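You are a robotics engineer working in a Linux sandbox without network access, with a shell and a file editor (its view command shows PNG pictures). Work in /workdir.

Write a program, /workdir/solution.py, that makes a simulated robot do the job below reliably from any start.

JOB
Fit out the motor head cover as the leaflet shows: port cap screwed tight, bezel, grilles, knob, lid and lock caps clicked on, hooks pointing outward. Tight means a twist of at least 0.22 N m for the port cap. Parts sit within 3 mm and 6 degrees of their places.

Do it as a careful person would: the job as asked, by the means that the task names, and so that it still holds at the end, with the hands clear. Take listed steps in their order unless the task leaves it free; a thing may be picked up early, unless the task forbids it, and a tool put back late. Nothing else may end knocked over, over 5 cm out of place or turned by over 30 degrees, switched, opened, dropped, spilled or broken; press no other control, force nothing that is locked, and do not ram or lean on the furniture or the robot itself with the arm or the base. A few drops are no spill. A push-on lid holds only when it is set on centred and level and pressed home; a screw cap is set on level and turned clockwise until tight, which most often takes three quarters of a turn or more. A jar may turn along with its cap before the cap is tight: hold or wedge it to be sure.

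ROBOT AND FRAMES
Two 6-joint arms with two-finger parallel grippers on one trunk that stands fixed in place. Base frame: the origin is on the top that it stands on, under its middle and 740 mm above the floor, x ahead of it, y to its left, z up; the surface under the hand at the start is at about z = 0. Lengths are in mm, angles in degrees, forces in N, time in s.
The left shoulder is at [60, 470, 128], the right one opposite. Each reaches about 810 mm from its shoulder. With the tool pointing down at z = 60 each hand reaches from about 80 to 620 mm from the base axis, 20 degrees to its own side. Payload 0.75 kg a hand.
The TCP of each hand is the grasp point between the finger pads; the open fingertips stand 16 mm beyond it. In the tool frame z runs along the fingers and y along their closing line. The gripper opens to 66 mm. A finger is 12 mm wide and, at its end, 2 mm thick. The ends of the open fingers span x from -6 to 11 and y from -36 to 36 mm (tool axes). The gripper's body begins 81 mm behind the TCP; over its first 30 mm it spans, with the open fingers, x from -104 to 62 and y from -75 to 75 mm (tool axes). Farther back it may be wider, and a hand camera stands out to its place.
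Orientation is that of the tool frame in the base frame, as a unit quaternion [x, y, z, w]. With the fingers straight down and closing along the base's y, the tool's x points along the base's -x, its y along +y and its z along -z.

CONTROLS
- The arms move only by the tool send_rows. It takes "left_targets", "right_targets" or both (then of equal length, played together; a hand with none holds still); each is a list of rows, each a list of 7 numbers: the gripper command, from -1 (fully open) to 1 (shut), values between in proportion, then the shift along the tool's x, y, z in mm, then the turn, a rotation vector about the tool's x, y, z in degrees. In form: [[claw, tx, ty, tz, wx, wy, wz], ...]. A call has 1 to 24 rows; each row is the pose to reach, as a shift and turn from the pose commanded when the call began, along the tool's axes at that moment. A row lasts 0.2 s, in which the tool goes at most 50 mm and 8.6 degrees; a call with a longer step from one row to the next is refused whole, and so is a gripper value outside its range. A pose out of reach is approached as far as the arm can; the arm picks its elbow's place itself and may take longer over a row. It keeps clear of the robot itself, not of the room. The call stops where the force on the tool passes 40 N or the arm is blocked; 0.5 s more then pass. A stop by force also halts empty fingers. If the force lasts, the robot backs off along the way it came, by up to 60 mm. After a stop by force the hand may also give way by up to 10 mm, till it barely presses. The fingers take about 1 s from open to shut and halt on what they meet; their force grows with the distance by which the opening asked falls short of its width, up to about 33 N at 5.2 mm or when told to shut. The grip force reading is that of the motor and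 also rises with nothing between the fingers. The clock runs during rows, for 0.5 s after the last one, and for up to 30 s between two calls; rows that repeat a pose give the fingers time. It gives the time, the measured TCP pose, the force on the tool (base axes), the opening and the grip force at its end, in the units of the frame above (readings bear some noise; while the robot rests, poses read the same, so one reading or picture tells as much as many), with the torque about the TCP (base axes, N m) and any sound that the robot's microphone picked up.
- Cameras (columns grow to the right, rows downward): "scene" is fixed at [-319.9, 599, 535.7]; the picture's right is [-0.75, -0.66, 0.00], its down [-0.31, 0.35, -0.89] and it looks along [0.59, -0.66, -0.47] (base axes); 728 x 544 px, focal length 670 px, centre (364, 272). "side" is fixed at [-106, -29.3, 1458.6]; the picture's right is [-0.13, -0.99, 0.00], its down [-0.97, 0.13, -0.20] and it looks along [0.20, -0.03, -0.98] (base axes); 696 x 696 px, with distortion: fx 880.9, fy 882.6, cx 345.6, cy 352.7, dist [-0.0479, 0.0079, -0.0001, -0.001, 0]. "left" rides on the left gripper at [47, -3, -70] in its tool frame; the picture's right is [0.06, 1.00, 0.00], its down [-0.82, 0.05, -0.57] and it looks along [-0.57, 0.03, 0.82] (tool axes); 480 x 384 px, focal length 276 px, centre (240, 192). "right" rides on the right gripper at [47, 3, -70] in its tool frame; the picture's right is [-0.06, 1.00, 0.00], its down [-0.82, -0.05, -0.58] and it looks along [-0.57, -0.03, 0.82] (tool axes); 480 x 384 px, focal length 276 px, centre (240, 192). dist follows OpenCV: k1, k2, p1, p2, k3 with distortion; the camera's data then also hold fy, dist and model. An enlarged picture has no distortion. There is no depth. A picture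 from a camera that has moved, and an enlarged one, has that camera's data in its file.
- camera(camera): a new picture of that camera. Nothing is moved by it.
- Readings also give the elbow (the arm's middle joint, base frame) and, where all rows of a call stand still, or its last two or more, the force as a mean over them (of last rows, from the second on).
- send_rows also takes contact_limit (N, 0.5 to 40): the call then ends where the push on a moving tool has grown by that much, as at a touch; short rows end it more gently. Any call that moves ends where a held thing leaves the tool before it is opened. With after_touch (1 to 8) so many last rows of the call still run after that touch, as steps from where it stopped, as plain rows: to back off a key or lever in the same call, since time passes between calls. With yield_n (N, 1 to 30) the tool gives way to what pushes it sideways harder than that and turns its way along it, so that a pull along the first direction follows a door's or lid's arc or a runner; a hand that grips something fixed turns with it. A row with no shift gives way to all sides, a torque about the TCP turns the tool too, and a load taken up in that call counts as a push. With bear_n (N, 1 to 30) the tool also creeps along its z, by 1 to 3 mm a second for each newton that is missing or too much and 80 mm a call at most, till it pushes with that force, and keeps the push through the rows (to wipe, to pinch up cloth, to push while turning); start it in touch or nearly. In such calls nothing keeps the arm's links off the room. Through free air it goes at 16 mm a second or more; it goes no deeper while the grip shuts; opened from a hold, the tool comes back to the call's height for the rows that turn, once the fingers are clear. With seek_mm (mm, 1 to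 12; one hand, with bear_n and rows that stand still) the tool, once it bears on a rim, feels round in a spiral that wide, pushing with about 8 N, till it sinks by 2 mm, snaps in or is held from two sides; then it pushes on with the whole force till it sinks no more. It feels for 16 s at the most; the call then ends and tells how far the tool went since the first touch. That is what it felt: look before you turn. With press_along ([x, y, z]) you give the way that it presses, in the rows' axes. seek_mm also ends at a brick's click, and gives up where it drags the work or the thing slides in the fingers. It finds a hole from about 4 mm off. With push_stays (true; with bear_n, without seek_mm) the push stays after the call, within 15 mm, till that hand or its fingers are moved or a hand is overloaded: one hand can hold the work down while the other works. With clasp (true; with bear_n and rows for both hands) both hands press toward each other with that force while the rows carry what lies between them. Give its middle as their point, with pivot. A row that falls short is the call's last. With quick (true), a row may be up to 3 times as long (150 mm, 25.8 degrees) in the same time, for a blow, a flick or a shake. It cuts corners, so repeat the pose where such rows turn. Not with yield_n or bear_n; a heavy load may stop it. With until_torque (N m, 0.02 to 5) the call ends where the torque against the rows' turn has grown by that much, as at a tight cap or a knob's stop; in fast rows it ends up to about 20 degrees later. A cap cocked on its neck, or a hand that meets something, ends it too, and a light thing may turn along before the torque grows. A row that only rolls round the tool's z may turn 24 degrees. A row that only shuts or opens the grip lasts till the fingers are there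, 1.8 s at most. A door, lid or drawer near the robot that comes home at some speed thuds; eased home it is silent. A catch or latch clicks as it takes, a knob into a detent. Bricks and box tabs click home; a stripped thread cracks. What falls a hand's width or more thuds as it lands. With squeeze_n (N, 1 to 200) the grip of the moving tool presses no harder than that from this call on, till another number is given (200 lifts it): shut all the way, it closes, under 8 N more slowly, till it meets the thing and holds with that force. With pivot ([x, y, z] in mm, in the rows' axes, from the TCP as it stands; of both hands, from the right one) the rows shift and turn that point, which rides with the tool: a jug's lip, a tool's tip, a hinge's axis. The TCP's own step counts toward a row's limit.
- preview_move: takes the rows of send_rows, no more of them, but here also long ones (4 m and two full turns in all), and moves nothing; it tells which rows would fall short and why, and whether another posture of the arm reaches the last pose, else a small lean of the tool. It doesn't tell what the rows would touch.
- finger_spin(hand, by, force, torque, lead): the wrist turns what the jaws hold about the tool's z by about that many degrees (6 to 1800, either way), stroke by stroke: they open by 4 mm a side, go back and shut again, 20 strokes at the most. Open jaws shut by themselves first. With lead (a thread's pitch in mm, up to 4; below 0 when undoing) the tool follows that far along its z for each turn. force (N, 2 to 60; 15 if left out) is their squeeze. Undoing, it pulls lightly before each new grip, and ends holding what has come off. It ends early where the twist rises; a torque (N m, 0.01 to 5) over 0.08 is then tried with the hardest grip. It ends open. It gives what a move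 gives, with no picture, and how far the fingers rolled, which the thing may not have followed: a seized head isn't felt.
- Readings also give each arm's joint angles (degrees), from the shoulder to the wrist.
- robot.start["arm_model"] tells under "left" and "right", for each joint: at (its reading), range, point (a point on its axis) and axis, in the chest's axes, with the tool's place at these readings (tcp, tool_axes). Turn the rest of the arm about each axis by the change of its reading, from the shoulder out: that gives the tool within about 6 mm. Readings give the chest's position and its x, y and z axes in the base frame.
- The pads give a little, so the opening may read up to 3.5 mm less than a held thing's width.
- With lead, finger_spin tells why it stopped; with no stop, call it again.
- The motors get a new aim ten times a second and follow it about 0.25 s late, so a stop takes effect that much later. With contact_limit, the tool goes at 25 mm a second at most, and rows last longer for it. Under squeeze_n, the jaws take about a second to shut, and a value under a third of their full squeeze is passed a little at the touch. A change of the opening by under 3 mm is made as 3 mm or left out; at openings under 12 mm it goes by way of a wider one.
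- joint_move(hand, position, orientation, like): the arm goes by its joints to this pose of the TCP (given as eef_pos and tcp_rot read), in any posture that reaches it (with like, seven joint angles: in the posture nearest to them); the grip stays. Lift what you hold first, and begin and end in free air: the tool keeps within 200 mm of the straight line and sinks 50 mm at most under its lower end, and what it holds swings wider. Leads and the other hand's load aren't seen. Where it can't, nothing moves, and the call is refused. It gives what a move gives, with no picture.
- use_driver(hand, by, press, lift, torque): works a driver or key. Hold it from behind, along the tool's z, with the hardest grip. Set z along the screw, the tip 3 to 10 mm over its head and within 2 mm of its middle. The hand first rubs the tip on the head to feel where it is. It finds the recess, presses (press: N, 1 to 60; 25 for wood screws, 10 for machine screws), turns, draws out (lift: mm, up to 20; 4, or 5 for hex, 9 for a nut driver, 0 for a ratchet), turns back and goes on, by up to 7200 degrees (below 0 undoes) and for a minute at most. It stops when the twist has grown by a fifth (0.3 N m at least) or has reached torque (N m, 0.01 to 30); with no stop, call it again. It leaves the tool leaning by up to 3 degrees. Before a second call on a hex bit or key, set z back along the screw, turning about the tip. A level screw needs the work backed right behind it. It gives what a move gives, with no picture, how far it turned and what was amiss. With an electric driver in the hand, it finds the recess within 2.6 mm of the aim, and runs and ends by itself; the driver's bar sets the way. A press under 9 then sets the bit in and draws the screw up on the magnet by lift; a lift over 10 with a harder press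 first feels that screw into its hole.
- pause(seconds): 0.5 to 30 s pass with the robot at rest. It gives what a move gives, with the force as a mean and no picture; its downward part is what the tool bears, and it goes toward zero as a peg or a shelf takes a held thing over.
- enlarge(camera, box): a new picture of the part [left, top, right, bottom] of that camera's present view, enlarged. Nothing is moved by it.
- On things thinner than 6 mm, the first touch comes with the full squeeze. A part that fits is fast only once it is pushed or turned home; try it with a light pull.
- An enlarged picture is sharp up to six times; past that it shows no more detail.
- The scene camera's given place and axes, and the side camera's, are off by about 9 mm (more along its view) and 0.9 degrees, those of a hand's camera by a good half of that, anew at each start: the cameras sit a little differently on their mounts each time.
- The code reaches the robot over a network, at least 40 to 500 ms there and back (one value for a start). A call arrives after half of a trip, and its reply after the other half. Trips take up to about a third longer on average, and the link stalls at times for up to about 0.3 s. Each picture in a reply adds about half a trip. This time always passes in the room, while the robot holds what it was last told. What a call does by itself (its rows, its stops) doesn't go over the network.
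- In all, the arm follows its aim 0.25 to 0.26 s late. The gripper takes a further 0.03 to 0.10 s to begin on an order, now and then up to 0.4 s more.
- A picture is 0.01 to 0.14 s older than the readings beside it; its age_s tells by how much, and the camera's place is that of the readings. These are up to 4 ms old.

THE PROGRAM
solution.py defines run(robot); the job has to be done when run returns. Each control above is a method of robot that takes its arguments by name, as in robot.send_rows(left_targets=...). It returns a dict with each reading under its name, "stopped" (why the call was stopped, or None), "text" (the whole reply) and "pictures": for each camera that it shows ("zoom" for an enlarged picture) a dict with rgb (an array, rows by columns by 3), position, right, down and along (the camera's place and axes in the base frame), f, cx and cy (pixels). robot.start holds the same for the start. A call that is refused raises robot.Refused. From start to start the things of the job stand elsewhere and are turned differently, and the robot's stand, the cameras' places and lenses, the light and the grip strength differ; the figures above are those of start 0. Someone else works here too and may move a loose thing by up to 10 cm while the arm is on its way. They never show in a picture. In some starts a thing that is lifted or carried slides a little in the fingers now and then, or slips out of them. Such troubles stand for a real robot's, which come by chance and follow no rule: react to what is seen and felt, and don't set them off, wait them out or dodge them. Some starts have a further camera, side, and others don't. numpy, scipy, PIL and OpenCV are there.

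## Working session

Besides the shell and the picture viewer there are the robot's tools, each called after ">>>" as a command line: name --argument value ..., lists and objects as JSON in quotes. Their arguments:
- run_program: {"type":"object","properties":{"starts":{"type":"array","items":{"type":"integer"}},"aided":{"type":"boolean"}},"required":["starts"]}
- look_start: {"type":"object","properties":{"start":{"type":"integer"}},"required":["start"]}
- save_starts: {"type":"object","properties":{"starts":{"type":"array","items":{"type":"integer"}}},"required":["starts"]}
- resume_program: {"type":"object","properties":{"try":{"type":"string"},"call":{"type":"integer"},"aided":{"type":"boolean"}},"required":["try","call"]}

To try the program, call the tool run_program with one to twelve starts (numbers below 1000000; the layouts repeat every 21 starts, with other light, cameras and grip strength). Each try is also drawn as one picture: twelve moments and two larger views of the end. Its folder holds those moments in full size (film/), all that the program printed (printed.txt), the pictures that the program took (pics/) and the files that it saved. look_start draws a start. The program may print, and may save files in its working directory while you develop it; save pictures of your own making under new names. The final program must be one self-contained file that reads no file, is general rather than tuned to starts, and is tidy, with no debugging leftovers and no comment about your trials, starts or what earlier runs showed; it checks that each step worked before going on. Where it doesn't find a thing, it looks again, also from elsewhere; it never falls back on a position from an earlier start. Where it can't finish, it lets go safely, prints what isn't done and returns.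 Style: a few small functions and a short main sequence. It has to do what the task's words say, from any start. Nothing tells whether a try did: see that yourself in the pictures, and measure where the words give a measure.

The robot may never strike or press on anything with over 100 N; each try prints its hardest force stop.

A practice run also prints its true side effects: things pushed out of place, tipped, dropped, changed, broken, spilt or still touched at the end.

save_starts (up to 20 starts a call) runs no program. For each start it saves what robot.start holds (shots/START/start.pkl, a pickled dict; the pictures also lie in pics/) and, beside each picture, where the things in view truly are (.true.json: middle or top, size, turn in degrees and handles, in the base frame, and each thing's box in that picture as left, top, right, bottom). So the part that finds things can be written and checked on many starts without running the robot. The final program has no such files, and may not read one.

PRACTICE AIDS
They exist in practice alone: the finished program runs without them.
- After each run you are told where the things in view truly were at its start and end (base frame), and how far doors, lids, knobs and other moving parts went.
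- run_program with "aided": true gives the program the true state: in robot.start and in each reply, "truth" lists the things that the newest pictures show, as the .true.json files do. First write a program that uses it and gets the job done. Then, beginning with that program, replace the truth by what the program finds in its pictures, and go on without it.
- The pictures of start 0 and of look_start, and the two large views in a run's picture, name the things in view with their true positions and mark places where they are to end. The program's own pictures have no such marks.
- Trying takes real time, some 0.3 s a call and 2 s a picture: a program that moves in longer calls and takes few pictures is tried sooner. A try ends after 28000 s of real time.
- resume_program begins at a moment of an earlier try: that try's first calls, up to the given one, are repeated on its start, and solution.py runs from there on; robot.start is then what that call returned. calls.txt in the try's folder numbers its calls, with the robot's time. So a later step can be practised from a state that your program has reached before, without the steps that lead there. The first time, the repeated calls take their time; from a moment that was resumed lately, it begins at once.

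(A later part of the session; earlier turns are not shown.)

```bash
cd /workdir; grep -v "cover 0" runs/012_start6/log.txt | sed 's/  */ /g' | head -150 | cut -c1-330
```

```text
found 19
== seal right lean 5 66 t 140.9 122
 [99] seen 0.52 [ 0.21 0.31 -1.05 0. -0.09 -0. ]
 over [-1.62 -0.77 -0.54 -0.04 0.32 0.04]
 [102] seen 0.48 [ 0.12 0.01 -0.05 0. -0.17 -0. ]
 down [[2.2, -0.4, 0.7], [0.9, -0.2, 0.8]]
 shut [ 0.68 0.21 1.02 -0.08 -0.26 -0.11]
 [106] inhand 0.08 open 26.9 [ 0.67 -0.38 0.91 -0.21 0.05 0.23] z -1.8 tilt 0.2
 [108] inhand 0.07 open 26.9 [-0.41 -0.35 0.95 0.17 -1.28 0.63] z 27.7 tilt 1.7
 [110] inhand 0.09 open 26.9 [ 0.4 0.26 -0.86 0.19 0.9 -0.59] z 96.4 tilt 0.5
 try [-0.88 1.41 26.23] [ 2.02 1.09 19.67] [ 2.2 0.94 18.07 0.01 -0.65 -0.11]
 try [ 1.24 0.74 27.39] [ 0.88 0.76 17.98] [ 0.91 0.75 17.98 0.09 -0.44 -0. ]
 try [ 0.03 -0.1 31. ] [ 1.21 0.08 19.26] [ 0.68 -0.25 18. -0.12 -0.35 -0.01]
 try [-0.02 0.03 29.02] [ 1.11 -0.07 17.89] [ 0.72 -0.12 17.89 0.03 -0.29 -0.01]
 try [ 0.45 0.21 27.9 ] [ 1.14 -0.82 17.69] [ 1.22 -0.85 17.68 -0.25 -0.67 -0.01]
 push 6 [ 0.19 -0.88 17.32 -0.1 0.01 -0.02] [2.0, 3.6, 9.3]
 push 25 [ 0.33 -0.87 16.02 -0.09 0.01 -0.12] [-1.1, -2.5, 26.8]
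 [138] inhand 0.10 open 26.9 [-1.53 0.13 2.74 -0.37 1.46 0.19] z 69.0 tilt 1.4
 relaxed [ 2.04 -0.55 14.02 0.17 1.39 -0.23]
 [142] seated 0.28 [ 0.75 0.51 6.36 -0.91 -0.63 -0.12] []
 [143] seated 0.17 [ 0.19 -0.37 -1.77 -0.3 1.14 0.15] [([74.0, 86.0], 3)]
== port cap right lean 5 65 t 223.5 198
 [145] seen 0.33 [-0.7 -0.17 -1.19 0.01 -0.1 0. ]
 over [ 0.3 0.34 0.88 0.1 -0.01 0.23]
 [148] seen 0.29 [-0.18 -0.14 -0.36 0. 0.04 0. ]
 down [[2.1, 0.2, 1.8], [2.0, 0.1, 0.7], [0.1, -0.2, 0.7]]
 shut [ 0.08 -0.55 0.79 0.06 0. 0.19]
 [153] inhand 0.14 open 42.9 [ 0.11 -0.35 0.96 -0.06 0.41 0.4 ] z -0.9 tilt 0.4
 [155] inhand 0.11 open 42.9 [ 0.17 0.07 -0.03 -0.3 0.46 -0.21] z 28.4 tilt 0.9
 [157] inhand 0.19 open 42.9 [ 0.57 0.31 -0.92 -0.73 1. 0.31] z 94.4 tilt 1.0
 try [ 0.01 -0.01 20.71] [ 3.09 -0.24 19.02] [ 3.4 -0.24 18.59 0.11 -1.57 -0.04]
 try [-0.4 0.13 19.32] [ 1.04 -0.01 17.93] [ 1.11 -0.07 17.93 0.07 -1.05 0.06]
 try [-0.08 0.64 18.5 ] [ 1.8 0.47 17.91] [ 1.78 0.39 17.91 0.28 -1.14 0.07]
 try [-0.25 -0.22 21.01] [ 2.29 -0.26 17.61] [ 2.22 -0.33 17.61 0.09 -1.31 0.06]
 try [-1.58 -0.59 20.13] [ 1.99 -0.36 17.65] [ 2.02 -0.31 17.51 0.13 -1.2 0.06]
 push 6 [ 2.01 -0.31 17.54 0.15 -0.84 0.05] [-0.2, -1.6, 5.7]
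 [186] inhand 0.20 open 42.6 [ 0.36 -0.02 -0.33 0.03 4.52 1.66] z 82.1 tilt 3.7
 relaxed [ 1.47 0.39 18.08 0.22 3.68 -1.76]
 [187] finger_spin {'stopped': 'the grip shut on nothing', 'fingers rolled': 151.0, 'strokes': 3}
 spin t: 347.6
left_eef_pos: [341.6, 449.1, 212.1]
left_tcp_rot: [0.027, 0.978, 0.021, -0.204]
left_ft_force: [-0.3, -0.2, -0.2]
left_mean force: [0.02, 0.12, -0.14]
left_moment: [0.01, -0.02, 0.01]
left_opening: 65.9
left_finger_force: 0.0
left_joint angles: [4.9, 0.9, 0.0, 95.2, -1.0, 107.5, 1.7]
left_elbow: [123.8, 464.0, 427.0]
right_eef_pos: [441.8, -50.0, 96.9]
right_tcp_rot: [0.851, 0.52, 0.069, -0.025]
right_ft_force: [-3.2, -3.7, -0.8]
right_mean force: [-3.1, -3.08, -0.68]
right_moment: [-0. [ 11.57 -0.98 8.38 27.8 -0.82 -161.97]
 [192] seated 0.42 [ 0.19 -1.81 5.46 0.34 4.86 0.02] []
 [193] seated 0.28 [-0.22 -1.67 4.98 0.84 3.86 0.8 ] [([-7.0, 51.0], 90)]
== filter right lean 10 61 t 353.1 324
 [196] seen 0.46 [-0.08 0.64 0.56 0.07 -0.01 -0.1 ]
 over [ 0.2 0.3 -0.6 0.08 -0.06 -0.01]
 [199] seen 0.43 [-0.12 0.11 -0.27 0.09 -0.02 0.18]
 down [[1.0, 1.1, 0.5], [1.1, 0.7, 0.7], [1.0, 0.6, 0.8]]
 shut [ 1.14 1.02 1.11 0.3 -0.31 0.03]
 [204] inhand 0.46 open 38.1 [ 1.96 0.01 1.51 -0.01 1.35 0.01] z -0.1 tilt 1.0
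 [206] inhand 0.45 open 38.1 [-0.02 0.01 0.07 -0.02 -0.01 -0.02] z 28.8 tilt 1.2
 [208] inhand 0.45 open 38.1 [ 0.15 0. -0.31 0.03 0.26 0.08] z 84.4 tilt 0.4
 try [-0.15 -0.52 19.09] [-0.83 -1.93 10.25] [-1.02 0.05 5.99 -0.14 0.07 -0.23]
 push 6 [-1.11 -0.04 5.97 -0.3 0.07 -0.23] [-1.5, -1.2, 9.5]
 push 25 [-1.13 1.24 1.11 0.19 -0.23 -0.03] [4.4, 5.6, 25.8]
 [216] inhand 0.37 open 38.1 [ 1.41 0.01 -5.24 0.23 -10.11 -0.01] z 61.2 tilt 9.9
 relaxed [-1.37 -0.45 6.2 -9.91 0.24 -0.17]
 [220] seated 0.35 [-0.87 0.94 8.06 -0.6 -0.46 0.02] []
 [221] seated 0.32 [-0.66 -0.64 5.86 -2.96 -1.87 1.04] [([0.0, 20.0], 0), ([56.0, 87.0], 12)]
== filter right lean 0 61 t 390.6 357
 [223] seen 0.45 [-0.62 -0.65 0.25 -0.1 -0.01 0.05]
 over [ 0.12 0.05 -0.44 0.03 0.02 0.12]
 [226] seen 0.39 [ 0.22 -0.06 -0.25 -0.24 -0.01 0.07]
 down [[0.6, 1.1, 0.2], [0.5, 0.9, 0.4]]
 shut [ 0.75 1.13 0.52 0.39 -0.26 0.03]
 [230] inhand 0.41 open 38.1 [ 1.69 -0.01 0.01 0.35 0.3 0.18] z 0.6 tilt 0.6
 [232] inhand 0.42 open 38.1 [-0.05 0.01 0.01 0.29 0.01 -0.02] z 29.4 tilt 0.8
 [234] inhand 0.39 open 38.1 [ 0.2 0.02 -0.43 -0.71 -0.04 0.01] z 82.4 tilt 0.6
 try [-0.63 -0.3 16.37] [ 1.55 1.92 11.95] [ 1.55 1.92 11.95 0.78 -0.55 -0.18]
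 try [ 0.58 0.14 18.54] [ 1.71 1.18 11.86] [ 1.56 1.21 11.75 0.78 -0.55 -0.02]
 try [-0.64 -0.7 17.67] [ 2. 1.98 11.87] [ 2. 1.98 11.87 0.7 -0.8 -0.02]
 try [ 0.53 0.4 18.45] [ 0.99 0.84 11.7 ] [ 1.09 0.84 11.4 0.45 -0.39 -0.02]
 try [ 0.79 0.34 18.14] [ 1.6 1.53 11.97] [ 1.46 1.72 11.55 0.78 -0.55 -0.02]
 push 6 [ 0.46 0.09 10.8 0.37 -0.15 -0.02] [-2.0, -2.3, 5.3]
 push 25 [-0.34 -3.26 2.73 -0.53 0.57 -0.08] [-1.1, -0.8, 22.4]
 [267] inhand 0.39 open 38.1 [ 1.77 -0.01 -3.57 0.52 -12.13 -0. ] z 61.2 tilt 11.4
 relaxed [-0.17 -1.77 6.22 11.42 0.03 -0.19]
 [271] seated 0.38 [-0.44 -0.91 9.02 -0.46 -0.37 -0.2 ] []
 [272] seated 0.28 [-0.39 -0.69 8.51 -0.47 -0.23 -0.24] [([56.0, 86.0], 11), ([56.0, 87.0], 12)]
== grille right lean 10 66 t 464.9 426
 [274] seen 0.45 [ 0.33 -1.44 -1.1 -0.1 -0.03 -0.05]
 over [ 0.14 -0.41 0.63 -0.01 -0.12 0. ]
 [277] seen 0.37 [-0.23 -0.06 0.36 -0.1 0.03 -0.23]
 down [[1.3, 0.3, 0.7], [0.8, 0.2, 0.5]]
 shut [ 0.44 0.13 0.45 0.13 -0.15 0.14]
 [281] inhand 0.39 open 49.0 [-0.29 0.02 -0.9 0.13 0.26 -0.07] z 2.0 tilt 0.3
 [283] inhand 0.32 open 49.0 [0.86 0.04 0.13 0. 0.48 0.23] z 31.2 tilt 1.0
 [285] inhand 0.35 open 49.0 [ 0.18 -0.29 0.27 1.25 -2. -0.55] z 97.4 tilt 3.1
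 try [-0.43 0.06 31.1 ] [ 1.31 0.88 13.11] [ 1.73 0.9 12.69 0.31 -0.33 -0.21]
 push 6 [ 1.77 -1.13 12.2 0.06 -0.23 -0.44] [-5.4, -5.6, 5.4]
 [293] send_rows {'heard': 'snap'}
 push 25 [ 0.83 -4.77 -0.76 -1.4 0.4 -0.27] [3.8, 6.9, 25.3]
 [295] inhand 0.32 open 49.3 [-1. 0.13 -2.67 0.34 1.7 0.13] z 57.5 tilt 3.2
 relaxed [ 0.73 -4.06 2.53 -3.21 0.01 -0.44]
 [299] seated 0.50 [ 0.7 -2.96 1.44 0.36 0.25 -0.46] []
 [300] seated 0.26 [ 0.64 -0.72 1.9 0.89 0.4 -0.52] [([56.0, 80.0], 0)]
== grille right lean 0 66 t 501.6 461
 [302] seen 0.39 [ 1.19 -0.31 -0.29 -0.04 -0.03 0.12]
 over [-1.47 -0.41 -1.48 -0.12 0.04 -0.15]
 [305] seen 0.41 [ 0. -0.3 1.81 -0.02 -0. -0.16]
 down [[0.3, 0.1, 0.1]]
 shut [ 0.35 -0.39 -0.37 0.09 -0.1 0.09]
 [308] inhand 0.42 open 49.0 [ 2.69 -0.06 -0.47 0.74 0.19 0.16] z 1.8 tilt 1.0
 [310] inhand 0.27 open 49.0 [ 1.49 0.09 0.94 -0.52 -3.59 0. ] z 30.0 tilt 3.2
 [312] inhand 0.47 open 49.0 [-1.13 0.07 -1.08 -0.34 2.07 0.05] z 92.7 tilt 2.1
 try [ 0.56 0.85 29.19] [ 0.69 0.85 21.97] [ 0.05 0.72 18.88 0.43 -0.23 -0.13]
 try [ 0.51 0.29 28.85] [ 2.02 1.31 20.56] [ 0.98 0.69 17.7 0.35 -0.31 -0.13]
 try [-0.09 -0.31 28.15] [ 1.89 2.46 22. ] [ 1.95 1.25 20.24 0.68 -0.63 0.04]
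 try [-0.92 -0.53 27.29] [ 1.72 2.01 20.66] [ 1.77 0.27 18.87 0.51 -0.46 0.04]
 try [ 0.23 -0.41 28.65] [ 2.76 1.35 21.75] [ 1.74 0.73 19.19 0.43 -0.54 0.2 ]
 push 6 [-0.18 -0.33 14.83 0.1 0.1 0.2 ] [0.1, 0.5, 2.6]
 push 25 [-0.18 -1.18 11.69 -0.22 0.26 0.04] [-3.8, -3.0, 25.3]
 [344] inhand 0.38 open 49.0 [ 1.06 -0. -0.76 -0. -3.11 -0.02] z 68.1 tilt 2.8
 relaxed [-0.33 -1.51 13.07 2.84 0.23 0.05]
 [348] seated 0.54 [ 0.05 0.49 12.93 0.78 -0.11 0.03] []
 [349] seated 0.47 [-0. -0.97 15.03 -1.62 -0.11 0.11] [([56.0, 80.0], 0)]
== red switch left lean 0 50 t 78.7 525
 [352] seen 0.36 [-0.55 -0.3 -0.04 0.07 -0.03 -2.87]
 over [-0.21 0.22 0.47 -0.01 -0.03 0.31]
 [355] seen 0.39 [ 0.06 0.23 0.63 0.1 0.06 -0.76]
 down [[0.9, -1.9, 2.4], [0.6, -1.3, 1.0], [0.8, -0.7, 1.3], [0.7, -0.6, 1.3], [0.7, -0.6, 1.2]]
 shut [-0.08 -0.71 0.88 -0.35 0.09 -0.18]
 [362] inhand 0.26 open 26.9 [ 0.28 -0.01 2. -0.72 1.11 -0.46] z -0.4 tilt 1.0
 [364] inhand 0.26 open 26.9 [-0.55 0.12 0.81 0.72 1.53 0.32] z 25.8 tilt 2.7
 [366] inhand 0.28 open 26.9 [-1. 0.22 1.46 -0. 2.9 0.01] z 80.7 tilt 2.7
 try [ 0.55 0.6 15.84] [ 2.03 -1.96 8.87] [ 0.81 -0.98 8.3 -0.54 -0.19 0.08]
 try [-0.1 0.34 16.55] [ 1.62 -3.07 11.77] [ 0.77 -1.83 8.69 -0.78 -0.28 0.09]
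 try [ 0.4 -0.24 17.43] [ 1.17 -1.52 8.37] [-0.69 -0.1 7.72 -0.38 -0.04 -0.09]
 try [-0.15 0.4 17.24] [ 1.04 -3.17 11.96] [ 0.04 -2.48 8.59 -0.87 -0.21 -0.08]
 try [-0.49 -0.16 16.54] [ 1.28 -3.72 12.87] [ 0.44 -2.37 9.08 -0.86 -0.37 -0.07]
 push 6 [-0.19 -0.49 7.23 -0.06 -0.03 -0.09] [-0.2, -0.1, 3.9]
 push 25 [-0.41 -2.53 5.01 -0.3 -0.12 -0.16] [3.2, -7.3, 25.5]
 [394] inhand 0.27 open 26.9 [ 2.18 -0.01 -5.13 0.44 0.1 0.64] z 64.4 tilt 0.3
 relaxed [-0.12 0.01 9.42 -0.31 0.1 -0.9 ]
 [398] seated 0.36 [ 0.1 -0.69 2.82 0.63 0.41 -0.67] []
 [399] seated 0.33 [-0.36 -0.36 5.23 -1.48 -0.89 -0.38] [([56.0, 83.0], 0)]
== green switch left lean 0 50 t 646.0 583
```

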